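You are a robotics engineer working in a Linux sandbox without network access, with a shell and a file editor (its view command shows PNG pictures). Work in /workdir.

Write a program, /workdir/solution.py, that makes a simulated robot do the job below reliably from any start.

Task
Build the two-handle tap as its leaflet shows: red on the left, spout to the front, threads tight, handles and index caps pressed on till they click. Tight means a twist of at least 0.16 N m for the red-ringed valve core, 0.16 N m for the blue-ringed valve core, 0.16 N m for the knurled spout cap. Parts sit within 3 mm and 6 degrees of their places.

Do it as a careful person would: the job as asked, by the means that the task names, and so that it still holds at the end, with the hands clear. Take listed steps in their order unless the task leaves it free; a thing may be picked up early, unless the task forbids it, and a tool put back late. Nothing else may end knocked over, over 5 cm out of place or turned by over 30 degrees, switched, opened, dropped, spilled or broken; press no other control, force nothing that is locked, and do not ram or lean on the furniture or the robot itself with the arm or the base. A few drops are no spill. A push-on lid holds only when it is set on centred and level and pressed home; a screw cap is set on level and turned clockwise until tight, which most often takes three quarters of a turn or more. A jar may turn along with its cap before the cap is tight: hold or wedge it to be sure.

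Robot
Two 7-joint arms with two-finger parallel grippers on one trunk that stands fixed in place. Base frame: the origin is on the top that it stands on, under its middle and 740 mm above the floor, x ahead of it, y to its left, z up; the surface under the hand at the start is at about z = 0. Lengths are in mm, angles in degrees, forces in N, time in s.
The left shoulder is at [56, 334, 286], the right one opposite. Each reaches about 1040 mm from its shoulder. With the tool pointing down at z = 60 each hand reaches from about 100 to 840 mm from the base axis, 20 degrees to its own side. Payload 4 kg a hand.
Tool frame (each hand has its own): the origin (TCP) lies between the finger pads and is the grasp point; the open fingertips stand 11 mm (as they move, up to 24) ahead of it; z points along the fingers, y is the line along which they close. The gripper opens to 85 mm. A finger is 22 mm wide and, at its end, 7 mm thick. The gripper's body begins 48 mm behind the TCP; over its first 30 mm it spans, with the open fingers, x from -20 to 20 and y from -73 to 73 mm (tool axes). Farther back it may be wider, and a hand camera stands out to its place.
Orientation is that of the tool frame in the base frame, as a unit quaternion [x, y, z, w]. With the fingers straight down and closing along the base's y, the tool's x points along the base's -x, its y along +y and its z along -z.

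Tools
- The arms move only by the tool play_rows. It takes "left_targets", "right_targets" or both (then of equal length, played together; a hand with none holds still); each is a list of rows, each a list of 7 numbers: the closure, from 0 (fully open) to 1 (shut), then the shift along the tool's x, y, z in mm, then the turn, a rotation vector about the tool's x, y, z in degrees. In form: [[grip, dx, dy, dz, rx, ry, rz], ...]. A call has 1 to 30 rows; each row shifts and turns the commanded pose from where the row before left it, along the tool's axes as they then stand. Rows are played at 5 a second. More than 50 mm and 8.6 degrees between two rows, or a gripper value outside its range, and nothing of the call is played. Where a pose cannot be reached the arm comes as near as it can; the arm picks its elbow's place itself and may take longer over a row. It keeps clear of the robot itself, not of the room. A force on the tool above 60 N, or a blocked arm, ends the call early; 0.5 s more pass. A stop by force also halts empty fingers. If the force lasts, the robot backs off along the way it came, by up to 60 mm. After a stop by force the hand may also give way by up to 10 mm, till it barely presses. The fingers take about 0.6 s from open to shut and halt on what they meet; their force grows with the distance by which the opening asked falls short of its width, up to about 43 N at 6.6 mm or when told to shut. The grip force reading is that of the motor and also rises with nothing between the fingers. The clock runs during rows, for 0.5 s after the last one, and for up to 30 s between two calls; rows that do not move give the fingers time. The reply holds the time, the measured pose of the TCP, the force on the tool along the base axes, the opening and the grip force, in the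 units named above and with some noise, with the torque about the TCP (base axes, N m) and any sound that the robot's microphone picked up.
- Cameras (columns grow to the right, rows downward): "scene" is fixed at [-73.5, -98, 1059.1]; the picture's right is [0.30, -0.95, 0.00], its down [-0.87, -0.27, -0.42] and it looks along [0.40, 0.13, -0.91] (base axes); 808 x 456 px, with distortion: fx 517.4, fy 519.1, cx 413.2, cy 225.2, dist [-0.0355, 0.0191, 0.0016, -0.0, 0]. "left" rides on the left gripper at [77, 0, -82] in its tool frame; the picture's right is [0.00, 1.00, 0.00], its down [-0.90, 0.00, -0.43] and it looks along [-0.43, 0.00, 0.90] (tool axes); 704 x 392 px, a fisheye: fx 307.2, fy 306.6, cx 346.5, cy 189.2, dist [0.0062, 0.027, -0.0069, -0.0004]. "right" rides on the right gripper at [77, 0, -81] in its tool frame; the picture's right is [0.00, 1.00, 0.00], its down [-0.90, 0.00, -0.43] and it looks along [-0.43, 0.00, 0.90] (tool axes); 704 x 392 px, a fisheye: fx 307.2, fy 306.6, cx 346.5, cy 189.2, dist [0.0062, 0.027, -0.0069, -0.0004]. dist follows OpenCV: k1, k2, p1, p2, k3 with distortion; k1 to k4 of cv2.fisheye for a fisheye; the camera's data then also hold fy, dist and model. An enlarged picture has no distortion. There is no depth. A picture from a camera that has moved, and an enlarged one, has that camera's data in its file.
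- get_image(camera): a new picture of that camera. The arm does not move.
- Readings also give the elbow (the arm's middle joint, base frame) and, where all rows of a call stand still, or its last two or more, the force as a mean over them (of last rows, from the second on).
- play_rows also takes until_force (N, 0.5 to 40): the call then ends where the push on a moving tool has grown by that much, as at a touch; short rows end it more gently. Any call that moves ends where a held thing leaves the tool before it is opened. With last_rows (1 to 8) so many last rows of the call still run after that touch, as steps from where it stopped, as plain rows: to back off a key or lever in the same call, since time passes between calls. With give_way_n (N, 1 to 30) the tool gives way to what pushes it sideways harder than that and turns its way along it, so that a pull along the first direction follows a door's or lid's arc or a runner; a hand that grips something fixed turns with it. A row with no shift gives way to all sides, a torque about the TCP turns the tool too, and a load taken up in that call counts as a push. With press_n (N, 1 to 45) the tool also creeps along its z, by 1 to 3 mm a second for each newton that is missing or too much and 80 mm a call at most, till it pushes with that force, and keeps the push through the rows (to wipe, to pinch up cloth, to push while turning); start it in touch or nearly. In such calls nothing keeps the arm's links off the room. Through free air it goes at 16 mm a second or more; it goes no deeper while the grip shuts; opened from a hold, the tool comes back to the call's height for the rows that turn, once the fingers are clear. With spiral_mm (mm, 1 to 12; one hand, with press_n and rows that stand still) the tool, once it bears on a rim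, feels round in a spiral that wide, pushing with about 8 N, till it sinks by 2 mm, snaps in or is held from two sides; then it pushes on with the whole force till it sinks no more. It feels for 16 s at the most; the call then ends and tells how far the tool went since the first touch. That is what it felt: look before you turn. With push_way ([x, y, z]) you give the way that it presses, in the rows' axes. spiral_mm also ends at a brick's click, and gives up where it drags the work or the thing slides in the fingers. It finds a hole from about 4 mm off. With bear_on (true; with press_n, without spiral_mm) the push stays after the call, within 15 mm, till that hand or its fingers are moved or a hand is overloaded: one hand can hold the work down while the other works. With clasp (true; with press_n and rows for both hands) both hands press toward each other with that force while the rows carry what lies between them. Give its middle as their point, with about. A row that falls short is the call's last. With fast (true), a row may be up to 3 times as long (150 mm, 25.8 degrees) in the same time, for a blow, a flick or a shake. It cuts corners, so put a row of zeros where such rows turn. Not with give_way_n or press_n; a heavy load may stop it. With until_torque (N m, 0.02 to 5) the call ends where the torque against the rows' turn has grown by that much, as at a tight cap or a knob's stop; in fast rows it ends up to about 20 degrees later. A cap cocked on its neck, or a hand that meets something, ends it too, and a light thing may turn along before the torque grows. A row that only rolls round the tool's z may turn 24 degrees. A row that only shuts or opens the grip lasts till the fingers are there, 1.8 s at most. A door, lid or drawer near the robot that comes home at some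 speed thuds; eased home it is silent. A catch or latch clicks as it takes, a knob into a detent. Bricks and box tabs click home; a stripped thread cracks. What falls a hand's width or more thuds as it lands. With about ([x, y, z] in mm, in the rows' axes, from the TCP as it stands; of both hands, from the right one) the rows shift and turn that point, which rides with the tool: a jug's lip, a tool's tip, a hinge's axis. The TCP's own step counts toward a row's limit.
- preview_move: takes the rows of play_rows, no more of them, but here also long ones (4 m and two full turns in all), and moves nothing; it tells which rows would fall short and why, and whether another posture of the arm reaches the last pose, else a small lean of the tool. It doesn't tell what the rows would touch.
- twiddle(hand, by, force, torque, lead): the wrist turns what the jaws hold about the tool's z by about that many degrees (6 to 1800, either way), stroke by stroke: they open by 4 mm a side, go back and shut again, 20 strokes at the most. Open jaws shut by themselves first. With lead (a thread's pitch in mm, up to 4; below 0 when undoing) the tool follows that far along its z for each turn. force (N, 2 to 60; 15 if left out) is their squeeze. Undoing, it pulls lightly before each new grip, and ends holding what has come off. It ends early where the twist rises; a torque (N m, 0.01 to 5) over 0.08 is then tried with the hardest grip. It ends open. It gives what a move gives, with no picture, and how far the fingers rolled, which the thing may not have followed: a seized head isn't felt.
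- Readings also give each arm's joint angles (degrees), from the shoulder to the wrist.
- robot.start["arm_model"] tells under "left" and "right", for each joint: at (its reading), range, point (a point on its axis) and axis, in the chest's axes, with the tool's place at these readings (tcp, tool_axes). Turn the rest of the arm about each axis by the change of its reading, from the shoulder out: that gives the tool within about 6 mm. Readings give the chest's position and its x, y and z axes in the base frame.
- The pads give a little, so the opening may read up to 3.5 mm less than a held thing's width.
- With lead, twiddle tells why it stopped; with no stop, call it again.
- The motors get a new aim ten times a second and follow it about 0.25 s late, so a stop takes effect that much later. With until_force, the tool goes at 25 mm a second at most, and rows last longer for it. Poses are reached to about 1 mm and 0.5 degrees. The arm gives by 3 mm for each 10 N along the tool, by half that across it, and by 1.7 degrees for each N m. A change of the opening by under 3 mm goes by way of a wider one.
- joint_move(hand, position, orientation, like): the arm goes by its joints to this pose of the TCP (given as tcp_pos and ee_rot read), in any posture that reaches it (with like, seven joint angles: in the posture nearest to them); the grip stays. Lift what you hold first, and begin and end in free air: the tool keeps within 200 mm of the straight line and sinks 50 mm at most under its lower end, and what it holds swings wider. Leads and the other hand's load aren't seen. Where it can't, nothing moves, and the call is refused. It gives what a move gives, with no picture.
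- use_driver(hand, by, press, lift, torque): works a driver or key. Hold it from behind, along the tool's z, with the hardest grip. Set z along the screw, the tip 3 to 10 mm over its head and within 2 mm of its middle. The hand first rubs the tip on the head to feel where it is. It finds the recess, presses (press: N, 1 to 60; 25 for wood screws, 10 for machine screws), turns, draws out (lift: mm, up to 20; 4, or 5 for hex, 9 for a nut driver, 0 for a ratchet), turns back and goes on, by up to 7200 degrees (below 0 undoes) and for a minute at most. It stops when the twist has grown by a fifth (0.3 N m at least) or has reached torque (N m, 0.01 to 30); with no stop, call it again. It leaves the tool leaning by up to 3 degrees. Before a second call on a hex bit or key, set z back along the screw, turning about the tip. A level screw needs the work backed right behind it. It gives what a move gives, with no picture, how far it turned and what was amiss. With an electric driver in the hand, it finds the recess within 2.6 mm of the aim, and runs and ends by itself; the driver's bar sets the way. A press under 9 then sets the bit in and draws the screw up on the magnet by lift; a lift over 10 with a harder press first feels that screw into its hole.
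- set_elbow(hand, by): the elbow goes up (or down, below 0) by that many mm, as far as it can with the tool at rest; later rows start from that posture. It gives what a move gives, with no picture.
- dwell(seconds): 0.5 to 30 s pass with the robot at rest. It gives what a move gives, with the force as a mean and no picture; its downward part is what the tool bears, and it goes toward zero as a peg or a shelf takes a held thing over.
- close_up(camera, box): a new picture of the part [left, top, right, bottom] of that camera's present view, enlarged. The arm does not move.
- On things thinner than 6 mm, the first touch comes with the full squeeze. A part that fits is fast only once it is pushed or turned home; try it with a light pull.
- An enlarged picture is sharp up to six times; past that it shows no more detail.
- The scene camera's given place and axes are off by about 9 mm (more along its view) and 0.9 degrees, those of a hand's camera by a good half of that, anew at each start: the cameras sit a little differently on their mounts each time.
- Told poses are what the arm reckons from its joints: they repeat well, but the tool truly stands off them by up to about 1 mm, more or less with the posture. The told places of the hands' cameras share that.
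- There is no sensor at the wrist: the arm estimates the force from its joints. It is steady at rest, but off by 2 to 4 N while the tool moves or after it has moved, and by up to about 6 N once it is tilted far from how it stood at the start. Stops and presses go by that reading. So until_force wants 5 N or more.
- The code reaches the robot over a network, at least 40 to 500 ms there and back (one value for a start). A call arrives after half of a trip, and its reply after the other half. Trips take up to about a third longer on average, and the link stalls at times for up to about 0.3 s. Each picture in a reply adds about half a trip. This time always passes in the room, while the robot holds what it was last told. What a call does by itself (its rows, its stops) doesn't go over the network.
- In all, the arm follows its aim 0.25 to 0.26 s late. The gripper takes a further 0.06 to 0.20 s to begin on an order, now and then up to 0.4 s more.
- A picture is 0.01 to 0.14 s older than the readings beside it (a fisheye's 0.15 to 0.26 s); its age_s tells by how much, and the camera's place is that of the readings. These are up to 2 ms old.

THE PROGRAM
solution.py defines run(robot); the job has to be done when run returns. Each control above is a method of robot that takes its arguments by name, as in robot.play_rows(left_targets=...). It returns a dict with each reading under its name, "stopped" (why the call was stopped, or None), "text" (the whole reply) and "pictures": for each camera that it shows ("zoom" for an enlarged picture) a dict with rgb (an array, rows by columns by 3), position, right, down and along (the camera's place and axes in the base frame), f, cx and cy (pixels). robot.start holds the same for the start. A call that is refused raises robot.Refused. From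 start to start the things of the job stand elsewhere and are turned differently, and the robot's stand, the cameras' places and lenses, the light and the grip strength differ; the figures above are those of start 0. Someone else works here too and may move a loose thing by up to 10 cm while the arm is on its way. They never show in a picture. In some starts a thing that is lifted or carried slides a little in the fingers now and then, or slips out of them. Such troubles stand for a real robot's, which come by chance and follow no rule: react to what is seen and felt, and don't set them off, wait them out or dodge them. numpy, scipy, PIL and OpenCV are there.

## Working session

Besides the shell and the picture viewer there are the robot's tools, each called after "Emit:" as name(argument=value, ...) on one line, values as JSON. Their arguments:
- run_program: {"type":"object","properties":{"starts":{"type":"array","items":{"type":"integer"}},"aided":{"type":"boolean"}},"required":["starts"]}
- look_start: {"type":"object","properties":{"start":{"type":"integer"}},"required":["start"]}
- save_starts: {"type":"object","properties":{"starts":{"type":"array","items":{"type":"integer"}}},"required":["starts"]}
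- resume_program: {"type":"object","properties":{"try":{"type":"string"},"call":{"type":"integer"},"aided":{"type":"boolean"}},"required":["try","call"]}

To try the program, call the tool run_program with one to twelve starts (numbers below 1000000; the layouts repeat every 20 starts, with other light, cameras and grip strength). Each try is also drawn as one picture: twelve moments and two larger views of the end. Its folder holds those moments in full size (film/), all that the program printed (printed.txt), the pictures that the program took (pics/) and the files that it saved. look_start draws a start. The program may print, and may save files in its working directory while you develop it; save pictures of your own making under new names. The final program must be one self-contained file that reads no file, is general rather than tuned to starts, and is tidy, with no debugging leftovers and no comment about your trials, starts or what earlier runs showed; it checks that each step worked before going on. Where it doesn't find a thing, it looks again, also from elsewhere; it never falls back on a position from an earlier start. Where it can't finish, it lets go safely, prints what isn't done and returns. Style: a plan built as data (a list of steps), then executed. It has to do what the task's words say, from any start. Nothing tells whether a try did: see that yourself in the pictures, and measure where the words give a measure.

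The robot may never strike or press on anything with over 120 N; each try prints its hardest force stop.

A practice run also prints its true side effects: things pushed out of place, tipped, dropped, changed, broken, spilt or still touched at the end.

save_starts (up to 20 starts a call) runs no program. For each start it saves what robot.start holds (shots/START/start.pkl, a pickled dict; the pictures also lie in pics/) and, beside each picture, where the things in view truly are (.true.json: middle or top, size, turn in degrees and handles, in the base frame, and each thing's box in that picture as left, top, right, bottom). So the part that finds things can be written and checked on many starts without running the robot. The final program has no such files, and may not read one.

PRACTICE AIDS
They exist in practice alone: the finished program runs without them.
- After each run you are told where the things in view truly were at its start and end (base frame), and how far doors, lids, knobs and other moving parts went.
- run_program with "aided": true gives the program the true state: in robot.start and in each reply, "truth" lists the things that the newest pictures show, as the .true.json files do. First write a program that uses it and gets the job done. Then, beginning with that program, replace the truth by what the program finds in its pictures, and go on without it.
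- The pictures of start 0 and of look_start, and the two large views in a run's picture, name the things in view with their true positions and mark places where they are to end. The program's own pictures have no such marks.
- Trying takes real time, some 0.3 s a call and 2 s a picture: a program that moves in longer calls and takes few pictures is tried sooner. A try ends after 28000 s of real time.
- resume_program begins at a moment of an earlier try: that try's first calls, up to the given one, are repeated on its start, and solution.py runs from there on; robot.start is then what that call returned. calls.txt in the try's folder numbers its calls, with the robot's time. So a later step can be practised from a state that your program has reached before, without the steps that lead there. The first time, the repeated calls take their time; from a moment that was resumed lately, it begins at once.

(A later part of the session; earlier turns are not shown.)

```bash
cd /workdir && cat src/50_kin.py src/55_clear.py src/60_hand.py src/70_bench.py
```

```text
# ---------------------------------------------------------------- the arm's joints

class Chain:
    """A 7-joint arm as shoulder, elbow and wrist, taken from the robot's arm model."""

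    def __init__(self, model, chest):
        points = np.array([*model["point"], model["tcp"]], float) + chest
        axes = np.array([*model["axis"], *model["tool_axes"]], float)
        for i, reading in enumerate(model["at"]):
            back = spin(-reading * unit(axes[i]))
            points[i + 1:] = (points[i + 1:] - points[i]) @ back.T + points[i]
            axes[i + 1:] = axes[i + 1:] @ back.T
        self.signs = np.sign(axes[:7].sum(axis=1))
        self.tool = np.round(axes[7:].T)
        self.shoulder = at(points[0], points[1, 2])
        self.upper, self.fore, self.hand = np.diff(points[[1, 3, 5, 7], 2])
        self.limits = np.array(model["range"], float)

    def forward(self, joints):
        """Elbow, wrist, TCP and tool axes for rows of joint angles."""
        q = np.moveaxis(np.asarray(joints) * self.signs, -1, 0)
        axes = turn("z", q[0]) @ turn("y", q[1])
        elbow = self.shoulder + self.upper * axes[..., 2]
        axes = axes @ turn("z", q[2]) @ turn("y", q[3])
        wrist = elbow + self.fore * axes[..., 2]
        axes = axes @ turn("z", q[4]) @ turn("y", q[5]) @ turn("z", q[6]) @ self.tool
        return elbow, wrist, wrist + self.hand * axes[..., 2], axes

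    def inverse(self, tcp, axes, swivel=0.0):
        """Joint angles for poses, the elbow swung by swivel from its highest place.

        Also gives how many degrees the joints stay from their ends (below 0: out of reach).
        """
        span = tcp - self.hand * axes[..., 2] - self.shoulder
        length = np.linalg.norm(span, axis=-1)
        along = unit(span)
        side = unit(np.cross(UP, along))
        swing = np.radians(np.asarray(swivel, float))[..., None]
        out = np.cross(along, side) * np.cos(swing) + side * np.sin(swing)
        foot = (length ** 2 + self.upper ** 2 - self.fore ** 2) / (2 * length)
        rise = np.sqrt(np.maximum(self.upper ** 2 - foot ** 2, 0))
        elbow = along * foot[..., None] + out * rise[..., None]

        def aim(frame, v, near):
            v = np.einsum("...ji,...j->...i", frame, v)
            about = bearing(v)
            bend = np.degrees(np.arctan2(np.hypot(v[..., 0], v[..., 1]), v[..., 2]))
            flip = np.abs(wrap(about - near)) > 120
            about, bend = np.where(flip, wrap(about + 180), about), np.where(flip, -bend, bend)
            return about, bend, frame @ turn("z", about) @ turn("y", bend)

        q1, q2, frame = aim(np.eye(3), elbow, bearing(span))
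        q3, q4, frame = aim(frame, span - elbow, 0)
        q5, q6, frame = aim(frame, axes[..., 2], 0)
        q7 = bearing(np.einsum("...ji,...j->...i", frame, (axes @ self.tool.T)[..., 0]))
        joints = np.stack(np.broadcast_arrays(q1, q2, q3, q4, q5, q6, q7), -1) * self.signs
        spare = np.minimum(joints - self.limits[:, 0], self.limits[:, 1] - joints).min(axis=-1)
        return joints, np.minimum(spare, (self.upper + self.fore - length) / 2)


# ---------------------------------------------------------------- keeping clear

def tip_reach(opening):
    """How far the fingertips stand ahead of the TCP."""
    return float(np.interp(opening, (0, 10, 30, 47, 65, 85), (24, 24.3, 23.6, 21.6, 17.8, 11.1)))


def hand_balls(opening):
    """Balls (x, y, z, radius) that fill the hand, in the tool's frame."""
    y, tip = opening / 2, tip_reach(opening)
    finger = [(x, y + 3.5, tip - 4, 4.2) for x in (-7.5, 0, 7.5)]
    finger += [(x, y + 7, tip - back, 7.5) for x in (-4.5, 4.5) for back in (12, 23, 34)]
    finger += [(0, y + 9, tip - 49, 16)]
    finger += [tuple(b) for b in np.linspace((0, y + 23, tip - 51, 13), (0, 59, -78, 16), 3)]
    body = [(0, side, -68, 23) for side in (-20, 20)] + [(-41, 0, -90, 17), (-41, 0, -110, 17)]
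    body += [(0, 0, z, 43) for z in (-120, -155, -190, -225, -260)] + [(0, 0, -310, 66)]
    body += [(80, 0, -96, 24)] + [(52, side, -152, 25) for side in (-27, 0, 27)]
    return np.array(finger + [(x, -y, z, r) for x, y, z, r in finger] + body, float)


def part_balls(kind):
    """Balls that fill a part, in its own frame."""
    shape, balls = kind.shape, []
    size = min(4.0, shape.height / 2)
    for z in np.linspace(size, shape.height - size, int(shape.height // 10) + 1):
        out = max(np.interp(z, *np.array(shape.outline).T[::-1]) - size, 0)
        balls += [(*out * heading(a)[:2], z, size) for a in range(0, 360, 45 if out else 360)]
    return np.array(balls + list(shape.limbs), float)


def moved(balls, place, axes):
    """Balls given in a frame, for one or many poses of that frame."""
    centres = np.asarray(place)[..., None, :] + balls[:, :3] @ np.swapaxes(axes, -1, -2)
    return np.concatenate([centres, np.broadcast_to(balls[:, 3:], centres.shape[:-1] + (1,))], -1)


def link_balls(start, end, shares, radius):
    """Balls along a link, for one or many of its poses."""
    shares = np.array(shares)[:, None]
    centres = start[..., None, :] * (1 - shares) + end[..., None, :] * shares
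    return np.concatenate([centres, np.full(centres.shape[:-1] + (1,), float(radius))], -1)


def block(xy, bottom, top, rounding, half=(0, 0), yaw=0.0):
    """An upright box with rounded sides; with no half sizes, a cylinder."""
    return (xy[0], xy[1], (bottom + top) / 2, *half, (top - bottom) / 2, rounding, yaw)


def ball_blocks(balls):
    return [block(b, b[2] - b[3], b[2] + b[3], b[3]) for b in balls]


def part_blocks(part):
    shape, foot = part.kind.shape, part.foot
    if not part.upright:
        return ball_blocks(moved(part_balls(part.kind), foot, part.axes))
    tiers = ((15.5, 24.5), (8, 32), (4, CORE.height)) if shape is CORE else ((shape.radius, shape.height),)
    return ([block(foot, foot[2], foot[2] + z, r) for r, z in tiers]
            + ball_blocks(moved(np.reshape(shape.limbs, (-1, 4)), foot, part.axes)))


def board_blocks(board):
    blocks = [block(board.middle, 0, BOARD_TOP, 1, (50, 125), board.yaw),
              block(board.middle, 0, 7, 1, (13, 145), board.yaw),
              block(board.middle, 0, DECK_TOP, 20, (11, 85), board.yaw)]
    blocks += [block(board.middle, 0, z, r) for r, z in ((17, 52), (10, 104.5), (6, POST.height))]
    return blocks + [block(board.place(s), 0, CUP.height, CUP.radius) for s in (HOT, COLD)]


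TRUNK_BLOCKS = [block((0, 0), 0, 42, 51), block((0, 0), 0, 68, 44), block((0, 0), 0, 100, 32),
                block((-22, 0), 95, 125, 2, (86, 25))]
TRUNK_BLOCKS += [block((24 - 0.21 * z, 0), z - 30, z + 30, 24) for z in range(150, 800, 60)]


def gaps_to_blocks(balls, blocks):
    """The least gap between each set of balls and the blocks."""
    flat = balls.reshape(-1, 4)
    gaps = np.full(len(flat), 100.0)
    for x, y, z, half_x, half_y, half_z, rounding, yaw in blocks:
        reach = np.hypot(half_x, half_y) + rounding + 30 + flat[:, 3]
        near = np.flatnonzero((abs(flat[:, 0] - x) < reach) & (abs(flat[:, 1] - y) < reach))
        out = np.abs((flat[near, :3] - (x, y, z)) @ turn("z", yaw)) - (half_x, half_y, half_z)
        side = np.linalg.norm(np.maximum(out[:, :2], 0), axis=1) - rounding
        gap = (np.hypot(np.maximum(side, 0), np.maximum(out[:, 2], 0))
               + np.minimum(np.maximum(side, out[:, 2]), 0))
        gaps[near] = np.minimum(gaps[near], gap - flat[near, 3])
    return np.minimum(gaps.reshape(balls.shape[:-1]).min(axis=-1), 30)


def gaps_to_room(balls, room):
    """The least gap between each set of balls and the walls or the leaning leaflet."""
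    local = (balls[..., :3] - room.leaflet) @ turn("z", room.leaflet_yaw)
    sheet = np.maximum(0.485 * local[..., 2] - 0.874 * local[..., 0],
                       np.maximum(abs(local[..., 1]) - 211, local[..., 2] - 267))
    walls = (room.high - balls[..., :2]).min(axis=-1)
    return (np.minimum(sheet - 3, walls - 2) - balls[..., 3]).min(axis=-1)


# ---------------------------------------------------------------- one arm with its hand

STILL = np.zeros(6)


class Hand:
    """Moves one arm, keeps track of its commanded pose and looks through its camera."""

    def __init__(self, robot, side):
        start = robot.start
        self.robot, self.side = robot, side
        self.chain = Chain(start["arm_model"][side], start["chest position"])
        self.outward = np.sign(self.chain.shoulder[1])
        self.swivel, self.trail = 0.0, []
        self.mount, self.drift = np.zeros(6), np.zeros(3)
        self.board = None
        self.load = None
        self.heard = ""
        self.take(start)
        self.aim_here()
        self.gap = min(self.opening, 85.0)
        self.clear_height = self.place[2]
        self.lens = start["pictures"][side]
        camera = View(self.lens)
        self.camera_place = (camera.origin - self.place) @ self.axes
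        self.camera_axes = self.axes.T @ camera.axes

    def take(self, reply):
        self.place = np.array(reply[f"{self.side}_tcp_pos"], float)
        self.axes = Rotation.from_quat(reply[f"{self.side}_ee_rot"]).as_matrix()
        self.joints = np.array(reply[f"{self.side}_joint angles"], float)
        self.force = np.array(reply[f"{self.side}_contact_force"], float)
        self.opening = reply[f"{self.side}_opening"]
        self.heard += reply["text"]
        return reply

    def aim_here(self):
        self.aim, self.aim_axes = self.place.copy(), self.axes.copy()

    def call(self, control, **arguments):
        try:
            return getattr(self.robot, control)(**arguments)
        except self.robot.Refused as refusal:
            raise Trouble(f"{control} was refused: {refusal}") from None

    def play(self, steps, **options):
        """Plays rows (shift and turn) with the present grip; gives why they stopped, if they did."""
        rows = [[1 - self.gap / 85, *map(float, step)] for step in steps]
        reply = self.take(self.call("play_rows", **{f"{self.side}_targets": rows}, **options))
        for step in np.array(steps, float):
            self.aim = self.aim + self.aim_axes @ step[:3]
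            self.aim_axes = self.aim_axes @ spin(step[3:])
        stopped = reply["stopped"]
        if stopped and "row's line" in stopped:
            line = unit(self.aim_axes @ np.array(steps[-1][:3], float))
            self.aim = self.aim + line * ((self.place - self.aim) @ line)
        elif stopped or "press_n" in options:
            self.aim_here()
        return stopped

    def slide(self, place, axes=None, pace=20.0, **options):
        """Goes along a straight line, pace mm a row; gives why it stopped, if it did."""
        axes = self.aim_axes if axes is None else axes
        way = place - self.aim
        twist = Rotation.from_matrix(self.aim_axes.T @ axes).as_rotvec(degrees=True)
        count = int(np.ceil(max(np.linalg.norm(way) / pace, np.linalg.norm(twist) / 6, 1)))
        steps = [[*(way / count) @ self.aim_axes @ spin(twist * k / count), *twist / count]
                 for k in range(count)]
        for first in range(0, count, 30):
            stopped = self.play(steps[first:first + 30], **options)
            if stopped:
                return stopped
        return None

    def go(self, place, axes=None, pace=20.0, **options):
        """Like slide, but anything short of arriving is a trouble."""
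        stopped = self.slide(place, axes, pace, **options)
        if not stopped and np.linalg.norm(self.place - place) > 2.5:
            self.aim = self.place.copy()
            stopped = self.slide(place, axes, pace, **options)
        if np.linalg.norm(self.place - place) > (2 if stopped else 4):
            raise Trouble(f"the {self.side} hand did not arrive: {stopped or 'out of reach'}")

    def lift(self, **options):
        """Goes straight back up to the height at which the hand came."""
        if self.place[2] < self.clear_height - 5:
            self.go(at(self.aim, self.clear_height), **options)

    def swing(self, joints, splits=2):
        """Goes by the joints to a posture; in shorter legs if the robot finds no way in one."""
        _, _, place, axes = self.chain.forward(joints)
        self.trail.append(self.joints)
        try:
            reply = self.take(self.call(
                "joint_move", hand=self.side, position=place.tolist(), like=joints.tolist(),
                orientation=Rotation.from_matrix(axes).as_quat().tolist()))
        except Trouble:
            if not splits:
                raise
            self.swing((self.joints + joints) / 2, splits - 1)
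            return self.swing(joints, splits - 1)
        self.aim, self.aim_axes, self.clear_height = place, axes, self.place[2]
        if reply["stopped"]:
            self.aim_here()
            raise Trouble(f"the {self.side} hand did not arrive: {reply['stopped']}")

    def arm_blocks(self, joints):
        """Blocks that hold the arm in a posture, with room to spare."""
        elbow, wrist, tcp, _ = self.chain.forward(joints)
        links = ((self.chain.shoulder, elbow, 1), (elbow, wrist, 1), (wrist, tcp, 0.6))
        balls = np.vstack([link_balls(a, b, np.linspace(0, end, 7), 63) for a, b, end in links])
        return ball_blocks(balls) + [block(tcp, tcp[2] - 30, 1200, 110)]

    def set_gap(self, gap):
        self.gap = float(np.clip(gap, 0, 85))
        self.play([STILL])

    def let_go(self):
        self.load = None
        self.set_gap(self.opening + 10 * (self.gap < self.opening - 3))

    def hides(self, points):
        """Which points lie within the fingers."""
        x, y, z = np.moveaxis((points - self.place) @ self.axes, -1, 0)
        return (abs(x) < 12) & (abs(abs(y) - self.opening / 2 - 7) < 8) & (z < tip_reach(self.opening) + 1)

    def held_part(self):
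        """The held part where it now is."""
        return Part(self.load.kind, self.place + self.axes @ self.load.foot, self.axes @ self.load.axes)

    def lens_view(self):
        """The camera where it now stands, with no new picture."""
        right, down, along = (self.axes @ self.camera_axes).T
        return View({**self.lens, "position": self.place + self.axes @ self.camera_place,
                     "right": right, "down": down, "along": along}, self.mount)

    def look(self, point, radius):
        """An enlarged view of what lies within radius of a point."""
        box = box_about(self.lens_view(), point, radius)
        picture = self.call("close_up", camera=self.side, box=box)["pictures"]["zoom"]
        told = View(picture, drift=self.drift)
        self.axes = told.axes @ self.camera_axes.T
        self.place = told.origin - self.axes @ self.camera_place
        return View(picture, self.mount, self.drift)


def box_about(view, point, radius):
    """A square of the view's picture that holds what lies within radius of a point."""
    if not view.shows(point):
        raise Trouble("the camera does not see that place")
    half = np.clip(view.focal[0] * np.arctan(radius / np.linalg.norm(point - view.origin)),
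                   40, view.size.min() / 2)
    middle = np.clip(view.project(point), half, view.size - half)
    return [int(v) for v in (*(middle - half), *(middle + half))]


@dataclass
class Stance:
    """A pose of a hand with the swing of its elbow."""
    hand: Hand
    place: np.ndarray
    axes: np.ndarray
    swivel: float = 0.0
    cost: float = 0.0

    def raised_to(self, z):
        return replace(self, place=at(self.place, max(z, self.place[2])))

    def solve(self):
        return self.hand.chain.inverse(self.place, self.axes, self.swivel)


def stance_by_base(hand, reach, inward, z, pitch=0.0):
    """A stance ahead of the hand's own base, turned inward by an angle."""
    yaw = -hand.outward * inward
    return Stance(hand, at(hand.chain.shoulder + reach * heading(yaw), z), hand_axes(yaw, pitch))


def parked(hand):
    return stance_by_base(hand, 445, 12, 650, -30)


@dataclass
class Load:
    """A held part: its foot, its axes and the point that the pads pinch, in the tool's frame."""
    kind: Kind
    grip: Grip
    foot: np.ndarray
    axes: np.ndarray
    pinched: np.ndarray

    def balls(self):
        return moved(part_balls(self.kind), self.foot, self.axes)

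    @property
    def ready(self):
        """Whether it can be fitted as it is held."""
        return (self.grip is self.kind.grips[0] and abs(self.foot[0]) < 6
                and angle_between(self.axes[:, 2], -UP) < 6)


# ---------------------------------------------------------------- moving over the table

NO_BALLS = np.zeros((0, 4))
CRUISE = 140.0      # with the TCP this high, hand and load pass over every loose part
HOVER = 190.0       # and this high, the hand passes over the tap
ROOMY = 12.0        # a gap that is wide enough to swing through without care
JOINT_SWEEP = np.array([1, 1, 1, 1, 0.5, 0.5, 0.2])


def waypoints(stance):
    """Postures through which an arm may come to a stance or leave it."""
    hand, wrist = stance.hand, stance.solve()[0][6]
    hubs = [stance_by_base(hand, *hub) for hub in ((380, 45, 260), (350, 25, 420))]
    points = [np.append(hub.solve()[0][:6], wrist) for hub in hubs]
    for z, share in product((0, 180, 240, 330), (0, 0.3, 0.7)):
        place = stance.place + share * at(hubs[0].place - stance.place, 0)
        joints, spare = replace(stance, place=place).raised_to(z).solve()
        if spare > 2 and (z > place[2] + 5 or share and not z):
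            points.append(joints)
    return points


class Bench:
    """What is known of the table, and the moves of the two hands over it."""

    def __init__(self, robot, kinds):
        self.hands = [Hand(robot, side) for side in ("left", "right")]
        self.wanted = list(kinds)
        self.room = self.board = None
        self.loose, self.fitted, self.rests = [], [], []
        self.mistaken, self.failed = [], []
        self.tries = 0

    def other(self, hand):
        return self.hands[hand is self.hands[0]]

    def lacks(self, kind):
        return self.wanted.count(kind) > sum(part.kind is kind for part in self.loose)

    def blocks(self, skip=None):
        parts = [part for part in self.loose + self.fitted if part is not skip]
        return board_blocks(self.board) + [b for part in parts for b in part_blocks(part)]

    def robot_blocks(self):
        return TRUNK_BLOCKS + [block(hand.chain.shoulder, 0, 335, 50) for hand in self.hands]

    def clearance(self, hand, joints, other_joints, gap, carried, skip=None):
        """How far an arm stays from everything, for rows of joint angles."""
        elbow, wrist, tcp, axes = hand.chain.forward(joints)
        gripper = moved(np.vstack([hand_balls(gap), carried]), tcp, axes)
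        upper = link_balls(hand.chain.shoulder + 0 * elbow, elbow, (0.25, 0.5, 0.75, 1), 46)
        lower = np.concatenate([gripper, link_balls(elbow, wrist, (0, 0.33, 0.66), 48)], -2)
        robot = self.robot_blocks() + self.other(hand).arm_blocks(other_joints)
        between = gripper[..., :, None, :3] - upper[..., None, :, :3]
        own = (np.linalg.norm(between, axis=-1).min(axis=-1) - gripper[..., 3] - 46).min(axis=-1)
        large = np.minimum.reduce([own, gaps_to_room(lower, self.room), gaps_to_blocks(lower, robot)])
        bare = gripper[..., :gripper.shape[-2] - len(carried), :]
        table = (bare[..., 2] - bare[..., 3] + 10 * (bare[..., 3] < 10)).min(axis=-1)
        return np.minimum.reduce([large - 6, table, gaps_to_blocks(gripper, self.blocks(skip))])

    def best_stance(self, hand, places, axes, gap, costs=0.0, top=CRUISE, carried=NO_BALLS, skip=None):
        """Of some poses, the best one that the hand can come down to from a height."""
        costs = costs + np.zeros(len(places))
        for failed in self.failed:
            costs += 40 * ((failed.hand is hand) & (np.linalg.norm(places - failed.place, axis=1) < 20)
                           & ((axes * failed.axes).sum(axis=(1, 2)) > 2.8))
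        ways = places[:, None] + np.maximum(top - places[:, 2:], 0)[:, None] * np.outer(
            (0, 0.1, 0.22, 0.4, 0.7, 1), UP)
        best, other_joints = None, parked(self.other(hand)).solve()[0]
        for swivel in (0, 20, -20, 40, -40):
            toll = costs + 0.5 * abs(swivel)
            joints, spare = hand.chain.inverse(ways, axes[:, None], swivel)
            smooth = np.abs(np.diff(joints, axis=1)).max(axis=(1, 2)) < 30
            able = np.flatnonzero((spare.min(axis=1) > 3) & smooth
                                  & (toll < (best.cost if best else np.inf)))
            if not len(able):
                continue
            room = self.clearance(hand, joints[able], other_joints, gap, carried, skip).min(axis=1)
            wrist = joints[able, 0, 6]
            cost = (toll[able] + 3 * np.maximum(8 - room, 0) + np.where(room < 1, np.inf, 0)
                    + 0.01 * np.abs(wrist - hand.joints[6]) + (wrist / 100) ** 4)
            if cost.min() < (best.cost if best else np.inf):
                k = able[cost.argmin()]
                best = Stance(hand, places[k], axes[k], swivel, cost.min())
        return best

    def route(self, goal, leeway):
        """Joint angles through which an arm swings clear of everything to a stance."""
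        hand = goal.hand
        carried = hand.load.balls() if hand.load else NO_BALLS
        ends = [hand.joints, goal.solve()[0]]

        def room(a, b):
            way = np.linspace(a, b, 2 + int(np.abs((b - a) * JOINT_SWEEP).max() / 1.5))
            return self.clearance(hand, way, self.other(hand).joints, hand.opening, carried).min()

        tightest = min(room(end, end) for end in ends) - 1
        if room(*ends) >= min(ROOMY, tightest):
            return []
        nodes = np.array(ends + hand.trail[-8:] + waypoints(goal)
                         + waypoints(Stance(hand, hand.place, hand.axes, hand.swivel)))
        lengths, checked = 20 + np.abs(nodes[:, None] - nodes).max(axis=2), set()
        while True:
            _, onward = dijkstra(lengths, indices=1, return_predecessors=True)
            if onward[0] < 0:
                raise Trouble(f"the {hand.side} hand has no clear way")
            way = [0]
            while way[-1] != 1:
                way.append(onward[way[-1]])
            legs = {frozenset(leg) for leg in zip(way, way[1:])} - checked
            if not legs:
                return nodes[way[1:-1]]
            checked |= legs
            for i, j in legs:
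                gap = room(nodes[i], nodes[j])
                clear = gap >= min(1, tightest) - leeway
                lengths[[i, j], [j, i]] += 20 * max(ROOMY - gap, 0) if clear else np.inf

    def swing(self, goal, leeway=0.0):
        """Takes a hand to a stance on a clear way, using up at most leeway of the margins."""
        for joints in self.route(goal, leeway):
            goal.hand.swing(joints)
        goal.hand.swing(goal.solve()[0])
        goal.hand.swivel = goal.swivel

    def park(self, hand):
        if np.linalg.norm(hand.place - parked(hand).place) > 20:
            self.swing(parked(hand), leeway=3)

    def park_both(self):
        for hand in sorted(self.hands, key=lambda hand: hand.place[2]):
            self.park(hand)

    def travel(self, goal):
        """Parks the other hand, then takes this one to a stance."""
        self.park(self.other(goal.hand))
        self.swing(goal)
```

```bash
cd /workdir && cat src/75_seek.py src/80_pick.py
```

```text
# ---------------------------------------------------------------- looking for the parts

# Two sets of stances (reach, inward, height, pitch), with the spots (ahead, outward) seen from each.
SURVEYS = ((((350, 13, 520, -15), ((480, 390), (380, 70))),
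            ((335, 20, 420, 4), ((170, 400), (130, 130)))),
           (((400, 30, 430, -12), ((500, 260), (330, -60))),
            ((300, 2, 400, 0), ((250, 430), (120, 200)))))


def in_the_open(bench, hand_body, view, parts, known=()):
    """Those of the parts seen in a view that stand free on the table with nothing before them."""
    if not parts:
        return []
    feet = np.array([part.foot for part in parts])
    tops = feet + [[0, 0, part.kind.shape.height] for part in parts]
    rays, to_hand = unit(tops - view.origin), hand_body[:, :3] - view.origin
    along = rays @ to_hand.T
    beside = np.sqrt(np.maximum((to_hand ** 2).sum(axis=1) - along ** 2, 0))
    covered = ((along > 30) & (beside < hand_body[:, 3] + 2)).any(axis=1)
    sight = np.concatenate([link_balls(tops, tops - 400 * rays, np.linspace(0, 1, 41), 3),
                            link_balls(feet, tops, (0.5,), 8)], axis=1)
    gaps = np.minimum(gaps_to_room(sight, bench.room),
                      gaps_to_blocks(sight, board_blocks(bench.board) + bench.robot_blocks()
                                     + [b for part in (*bench.fitted, *known) for b in part_blocks(part)]))
    free = ~covered & (gaps > 0) & (feet[:, :2] > bench.room.low).all(axis=1)
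    return [part for part, ok in zip(parts, free) if ok]


def overlap(a, b):
    balls = moved(part_balls(a.kind), a.foot, a.axes)
    return gaps_to_blocks(balls, part_blocks(b)) < -3 or apart(a.middle, b.middle) < 18


def survey(bench, stations):
    """Looks over the whole table with both hands; gives each picture with its hand."""
    shots = []
    for pose, spots in stations:
        for hand in bench.hands:
            stance = stance_by_base(hand, *pose)
            if bench.room:
                bench.swing(stance)
            else:
                hand.swing(stance.solve()[0])
            body = moved(hand_balls(hand.opening), hand.place, hand.axes)
            shots += [(hand, body, hand.look(at((x, hand.outward * y), 0), 245).picture)
                      for x, y in spots]
    return shots


def take_stock(bench, shots):
    """Finds the upright loose parts in the pictures of a survey."""
    kinds = list(dict.fromkeys(bench.wanted))
    seen = [replace(part, score=0.7 * part.score) for part in bench.loose]
    for hand, body, picture in shots:
        view = View(picture, hand.mount, hand.drift)
        for part in in_the_open(bench, body, view, spot_parts(view, kinds)):
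            fit = fit_resting([view], part.kind.shape, part.foot, part.axes, 6)
            score = part.score * fit.quality + 0.25 * (part.kind.tint != "plain")
            seen.append(Part(part.kind, fit.foot, fit.axes, score))
    bench.loose = []
    for part in sorted(seen, key=lambda part: -part.score):
        wrong = part.score < 0.25 or any(p.kind is part.kind and overlap(part, p) for p in bench.mistaken)
        if bench.lacks(part.kind) and not wrong and not any(overlap(part, p) for p in bench.loose):
            bench.loose.append(part)


def calibrate(bench, hand):
    """Measures how the camera sits on the hand, and where this arm has the tap's body."""
    board, pictures, frames, offsets = bench.board, [], [], []
    hand.mount, hand.drift = np.zeros(6), np.zeros(3)
    ahead = bearing(board.middle - hand.chain.shoulder)
    for station, z, yaw in ((MIDDLE, 260, ahead), (MIDDLE, 170, ahead + 120 * hand.outward),
                            (HOT, 170, board.yaw), (COLD, 170, board.yaw),
                            (MIDDLE, 170, ahead - 110 * hand.outward)):
        bench.travel(Stance(hand, board.place(station, z), hand_axes(yaw)))
        hand.take(hand.call("dwell", seconds=0.5))
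        place = hand.place
        pictures.append(hand.look(board.place(MIDDLE, 75), 105).picture)
        frames.extend(np.hstack([hand.axes, np.eye(3, 2)]))
        offsets.extend(pictures[-1]["position"] - place)
        if len(pictures) == 1:
            hand.mount, board, _ = solve_mount(pictures, hand.mount, board, 30)
    for reach in (22, 3):
        hand.mount, board, worst = solve_mount(pictures, hand.mount, board, reach)
    if worst > 2:
        raise Trouble(f"the {hand.side} camera's pictures of the body disagree")
    numbers = np.linalg.lstsq(np.array(frames), np.array(offsets), rcond=None)[0]
    hand.camera_place, hand.drift = numbers[:3], at(numbers[3:], 0)
    bench.board = hand.board = Board(board.middle - hand.drift, board.yaw)


def get_ready(bench):
    """Finds the table, the tap's body and the parts, and measures both hands' cameras."""
    shots = [shot for stations in SURVEYS[:1 + bench.tries] for shot in survey(bench, stations)]
    views = [View(picture) for *_, picture in shots]
    score, board = max(map(spot_board, views), key=lambda found: found[0])
    if score < 0.05:
        raise Trouble("the tap's body was not found")
    bench.board, bench.room = board, spot_room(views)
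    for hand in bench.hands:
        calibrate(bench, hand)
    take_stock(bench, shots)


def go_to_see(bench, hand, part, yaw):
    """Takes a hand to where its camera looks down on a part, at about this yaw if it can."""
    yaws = yaw + np.arange(-180, 180, 20)
    top = part.middle + UP * part.kind.shape.height / 2
    for back, z in ((0, CRUISE), (0, 200), (60, 240), (120, 280), (170, 330), (220, 380), (-80, 200)):
        places, axes = at(top, z) + back * heading(yaws), hand_axes(yaws)
        sight = link_balls(top + 0 * places, places + axes @ hand.camera_place,
                           np.linspace(0.1, 1, 30), 12)
        hidden = gaps_to_blocks(sight, bench.robot_blocks() + bench.blocks(part)) < 0
        stance = bench.best_stance(hand, places, axes, 85, 0.05 * abs(yaws - yaw) + 50 * hidden)
        if stance:
            return bench.travel(stance)
    raise Trouble(f"the {hand.side} hand cannot get a view of the {part.kind.name}")


def has_its_tint(view, part):
    """Whether the top of an upright part has the colour of its kind."""
    _, z, inner, outer, enough = part.kind.bands[0]
    marks = [(r, min(z, part.kind.shape.height)) for r in np.linspace(inner, outer, 4)]
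    return around(view, tints(view)[part.kind.tint], part.foot, marks).mean() > 0.4 * enough


def look_closely(bench, hand, part):
    """Measures a loose part anew from where the hand is; it is forgotten if it is not there."""
    kind = part.kind
    extent = 45 * (kind is SPOUT)
    view = hand.look(part.middle + extent * part.axes[:, 0], 65 + extent)
    guesses = [part] + [p for p in spot_parts(view, [kind] * int(part.upright))
                        if apart(p.foot, part.foot) < 30]
    fit = max((fit_resting([view], kind.shape, p.foot, p.axes, 7, hand.hides) for p in guesses),
              key=lambda fit: fit.quality)
    if fit.quality < 0.45 or part.upright and not has_its_tint(view, Part(kind, fit.foot, fit.axes)):
        bench.loose.remove(part)
        bench.mistaken.append(part)
        raise Trouble(f"the {kind.name} is not where it was")
    part.foot, part.axes = fit.foot, fit.axes


def fit_fallen(views, kind, place):
    """The best fit of a part that stands or lies in any way near a place."""
    shape, fits = kind.shape, []
    for axis, tilt in (("y", 0), *kind.falls):
        alike = 1 if tilt % 180 == 0 and not shape.limbs else 90 if shape is HANDLE else 360
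        turned = turn("z", np.arange(0, alike, 4 if shape.limbs else 9)) @ turn(axis, tilt)
        poses = [(at(place - axes[:, 2] * shape.height / 2, place[2] + shape.depth(axes)), axes)
                 for axes in turned]
        for pose in search(views, shape, poses, spread_over(24, 1.3, *UPRIGHT[:2]), detail=1.2)[:3]:
            fits.append(fit_resting(views, shape, *pose, 2))
    return max(fits, key=lambda fit: fit.quality)


def seek_fallen(bench, kind, shots):
    """Looks from several sides at the likeliest lumps of a survey, till one is the missing part."""
    lumps, visited = [], []
    for hand, body, picture in shots:
        view = View(picture, hand.mount, hand.drift)
        lumps += in_the_open(bench, body, view, spot_lumps(view, kind, bench.board), bench.loose)
    for lump in sorted(lumps, key=lambda lump: -lump.score):
        if len(visited) == 4 or any(apart(lump.foot, place) < 20 for place in visited):
            continue
        visited.append(lump.foot)
        views = []
        for hand in sorted(bench.hands, key=lambda h: abs(apart(h.chain.shoulder, lump.foot) - 400)):
            for side in () if views else (-100, 0, 100):
                with suppress(Trouble):
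                    go_to_see(bench, hand, lump, bearing(lump.foot - hand.chain.shoulder) + side)
                    views.append(hand.look(lump.foot + 12 * UP, 65 + 45 * (kind is SPOUT)))
        fit = fit_fallen(views, kind, lump.foot) if views else None
        if fit and fit.quality > 0.5:
            return bench.loose.append(Part(kind, fit.foot, fit.axes, fit.quality))


def seek(bench, kind):
    """Surveys the table again, from two sets of places, while a part of this kind is missing."""
    for stations in SURVEYS:
        if bench.lacks(kind):
            bench.park_both()
            shots = survey(bench, stations)
            take_stock(bench, shots)
            if bench.lacks(kind):
                seek_fallen(bench, kind, shots)


# ---------------------------------------------------------------- picking up and setting down

PAD_HALF_WIDTH = 11.0
PITCHES = (0, 15, -15, 25, -25, 35, -35, 44, -44, -52, -60)
LEAST_PITCH, MOST_PITCH = -58, 42     # how far the hand can well lean just over the table


@dataclass
class Grasp:
    """A stance at a part, the opening to come down with, and how the part will then be held."""
    stance: Stance
    gap: float
    load: Load


def pinches(part):
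    """Each grip of a part as it lies, with the hand's yaws and the points between the pads."""
    for grip in part.kind.grips:
        turns = np.array(grip.turns, float)
        across = heading(turns - 90) @ part.axes.T
        points = part.foot + (grip.out * heading(turns) + grip.height * UP) @ part.axes.T
        level = abs(across[:, 2]) < 0.15
        yield grip, bearing(across[level]) + 90, points[level]
    if 45 < part.tilt < 135:
        length = part.kind.shape.height
        yield (Grip(length, length / 2, 0, spares=(22,), lean=0),
               bearing(part.axes[:, 2]) + np.array([-90, 90]), [part.middle] * 2)


def righting_pitch(axis):
    """The hand's pitch at which an axis, given in the tool's frame, points up."""
    return np.degrees(np.arctan2(-axis[0], -axis[2]))


def place_on_pad(limits):
    """How far across and up the pad to pinch a point so that the pad's corners stay clear.

    Each limit is a pitch of the hand with how far the corners may then reach below the point.
    """
    across, depth = np.arange(-7.0, 8.0), 14.0
    for pitch, room in limits:
        cos, sin, _ = heading(pitch)
        depth = np.minimum(depth, (room - PAD_HALF_WIDTH * abs(sin) + across * sin) / cos)
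    best = (np.minimum(depth, PAD_HALF_WIDTH - abs(across)).clip(max=5) - abs(across) / 100).argmax()
    return across[best], depth[best]


def grasp_pose(part, ground, grip, point, yaw, pitch):
    """The TCP's place and axes for a pinch, what speaks against it, and the load that it gives."""
    axes = hand_axes(yaw, pitch)
    needed = righting_pitch(part.axes[:, 2] @ axes) if grip in part.kind.grips else 270
    later = np.clip(needed, LEAST_PITCH, MOST_PITCH)
    tips = grip.tips if abs(needed) < 5 or part.kind.shape.limbs else -2
    across, depth = place_on_pad([(pitch, point[2] - ground - 1),
                                  (later * bool(grip.lean), grip.height - tips)])
    pinched = np.array([across, 0, tip_reach(grip.width) - depth])
    place = point - axes @ pinched
    cost = 2 * abs(needed - later) + 1000 * (depth < 1.4)
    return place, axes, cost, Load(part.kind, grip, (part.foot - place) @ axes, axes.T @ part.axes, pinched)


def choose_grasp(bench, part, hands, top=CRUISE):
    """The best grasp of a part: one to fit it with, or else one to stand it up with elsewhere."""
    best, ground = None, bench.board.ground(part.middle)
    for pitch, (grip, yaws, points) in product(PITCHES, pinches(part)):
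        if abs(pitch) > grip.lean or not len(yaws):
            continue
        places, axes, costs, loads = map(np.array, zip(*(
            grasp_pose(part, ground, grip, point, yaw, pitch) for point, yaw in zip(points, yaws))))
        for spare, hand in product(grip.spares, hands):
            tolls = (costs + 25 * bool(pitch or grip.out) + 0.5 * abs(pitch) + abs(grip.out) - spare
                     + max(apart(part.foot, hand.chain.shoulder) - 450, 0) / 30
                     + 2 * (hand.place[2] > bench.other(hand).place[2]))
            if best and best.stance.cost <= tolls.min() + 1:
                continue
            stance = bench.best_stance(hand, places, axes, grip.width + spare, tolls, top, skip=part)
            if stance and stance.cost < (best.stance.cost if best else 900):
                chosen = np.abs(axes - stance.axes).sum(axis=(1, 2)).argmin()
                best = Grasp(stance, grip.width + spare, loads[chosen])
    if not best:
        raise Trouble(f"there is no room to grip the {part.kind.name}")
    return best


def check_hold(hand, load):
    if not -6 < hand.opening - load.grip.width < 4:
        raise Trouble(f"the {load.kind.name} is not rightly between the fingers")


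def come_down(bench, stance, place):
    """Lowers an empty hand, stopping at a touch; a stance that is blocked is shunned later."""
    try:
        stance.hand.go(place, pace=5, until_force=9)
    except Trouble:
        bench.failed.append(stance)
        raise


def close_on(hand, part, load):
    """Shuts the fingers on a part."""
    hand.set_gap(0)
    check_hold(hand, load)
    foot = (part.foot - hand.place) @ hand.axes
    hand.load = replace(load, foot=np.array([foot[0], load.foot[1], foot[2]]))


def pick(bench, part):
    """Grips a loose part and lifts it; gives the hand that has it."""
    top = HOVER if bench.board.ground(part.middle) else CRUISE
    stance = choose_grasp(bench, part, bench.hands, top).stance
    hand = stance.hand
    go_to_see(bench, hand, part, bearing(stance.axes[:, 0]))
    look_closely(bench, hand, part)
    grasp, foot = choose_grasp(bench, part, [hand], top), part.foot
    hand.set_gap(grasp.gap)
    bench.travel(grasp.stance.raised_to(top))
    come_down(bench, grasp.stance, grasp.stance.place + (part.kind.shape.height / 2 + 18) * UP)
    look_closely(bench, hand, part)
    if np.linalg.norm(part.foot - foot) > 5:
        raise Trouble(f"the {part.kind.name} has moved")
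    come_down(bench, grasp.stance, grasp.stance.place + part.foot - foot)
    close_on(hand, part, grasp.load)
    bench.loose.remove(part)
    if part.foot[2] == REST_TOP:
        bench.rests.append(block(part.foot, 0, REST_TOP, 36))
    hand.lift()
    check_hold(hand, hand.load)
    return hand


def measure_load(hand):
    """Looks how the held part now sits between the fingers."""
    load = hand.load
    view = hand.look(hand.held_part().middle, 38)
    part = hand.held_part()
    fit = fit_held(view, load.kind.shape, part.foot, part.axes, hand.place + hand.axes @ load.pinched,
                   hand.axes, hand.hides)
    if fit.quality > 0.45:
        load.foot, load.axes = (fit.foot - hand.place) @ hand.axes, hand.axes.T @ fit.axes


def free_spots(bench, hand):
    """Some roomy places on the table within a hand's easy reach, each with its cost."""
    spots = spread_over(400, 20, *UPRIGHT[:2]) + at(bench.board.middle, 0)
    balls = moved(np.array([[0, 0, 10, 60]]), spots, UPRIGHT)
    room = np.minimum.reduce([
        gaps_to_blocks(balls, bench.blocks() + bench.robot_blocks() + bench.rests),
        gaps_to_room(balls, bench.room), (spots[:, :2] - bench.room.low).min(axis=1) - 120])
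    stretch = abs(np.linalg.norm(spots - at(hand.chain.shoulder, 0), axis=1) - 430)
    costs = np.maximum(stretch - 110, 0) - room + np.linalg.norm(spots - hand.place, axis=1) / 50
    for _ in range(10):
        yield spots[costs.argmin()], costs.min()
        costs[np.linalg.norm(spots - spots[costs.argmin()], axis=1) < 50] = np.inf


def set_down(bench, hand):
    """Sets the held part on a free spot, as nearly upright as the hand can; gives the part."""
    measure_load(hand)
    load, kind = hand.load, hand.load.kind
    needed = righting_pitch(load.axes[:, 2])
    falls = [abs(tilt) for _, tilt in kind.falls]
    pitches = [needed - np.sign(needed) * min(left, abs(needed))
               for left in (*np.linspace(0, kind.steady, 5), *falls, 180)]
    options = []
    for pitch, (spot, cost) in product({p for p in pitches if abs(p) < 70}, free_spots(bench, hand)):
        for axes in hand_axes(np.arange(0, 360, 20), pitch):
            lie = axes @ load.axes
            tilt = angle_between(lie[:, 2], UP)
            stays = tilt < kind.steady + 1 or any(abs(tilt - fall) < 4 for fall in falls)
            options.append((spot + kind.shape.depth(lie) * UP - axes @ load.foot, axes,
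                            cost + 3 * tilt + 0.2 * abs(pitch) + 600 * (not stays)))
    places, axes, costs = map(np.array, zip(*options))
    stance = bench.best_stance(hand, places, axes, hand.opening + 10, costs, carried=load.balls())
    if not stance:
        raise Trouble(f"there is no room to set down the {kind.name}")
    bench.travel(stance.raised_to(CRUISE))
    for force in (7, 11):
        if hand.place[2] > stance.place[2] + 4:
            hand.slide(stance.place - 0.5 * UP, pace=4, until_force=force)
    part = hand.held_part()
    if part.tilt < kind.steady + 3:
        part.axes = turn("z", part.yaw)
    part.foot = at(part.foot, kind.shape.depth(part.axes))
    bench.loose.append(part)
    hand.let_go()
    hand.lift(pace=10)
    hand.set_gap(85)
    return part


def fetch(bench, part):
    """Picks up a part as it is held for fitting, standing it up elsewhere first if need be."""
    for _ in range(4):
        hand = pick(bench, part)
        if hand.load.ready:
            return hand
        part = set_down(bench, hand)
    raise Trouble(f"the {part.kind.name} does not stand so that it can be gripped")


def free_hands(bench):
    """Brings both hands up, open and empty; what they hold is set on the table."""
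    for hand in bench.hands:
        if hand.load and hand.opening > 3:
            try:
                hand.lift(until_force=20)
            except Trouble:
                hand.let_go()
            else:
                set_down(bench, hand)
        if hand.gap < hand.opening - 3:
            hand.let_go()
        hand.load = None
        hand.lift()
        if hand.gap < 84:
            hand.set_gap(85)
```

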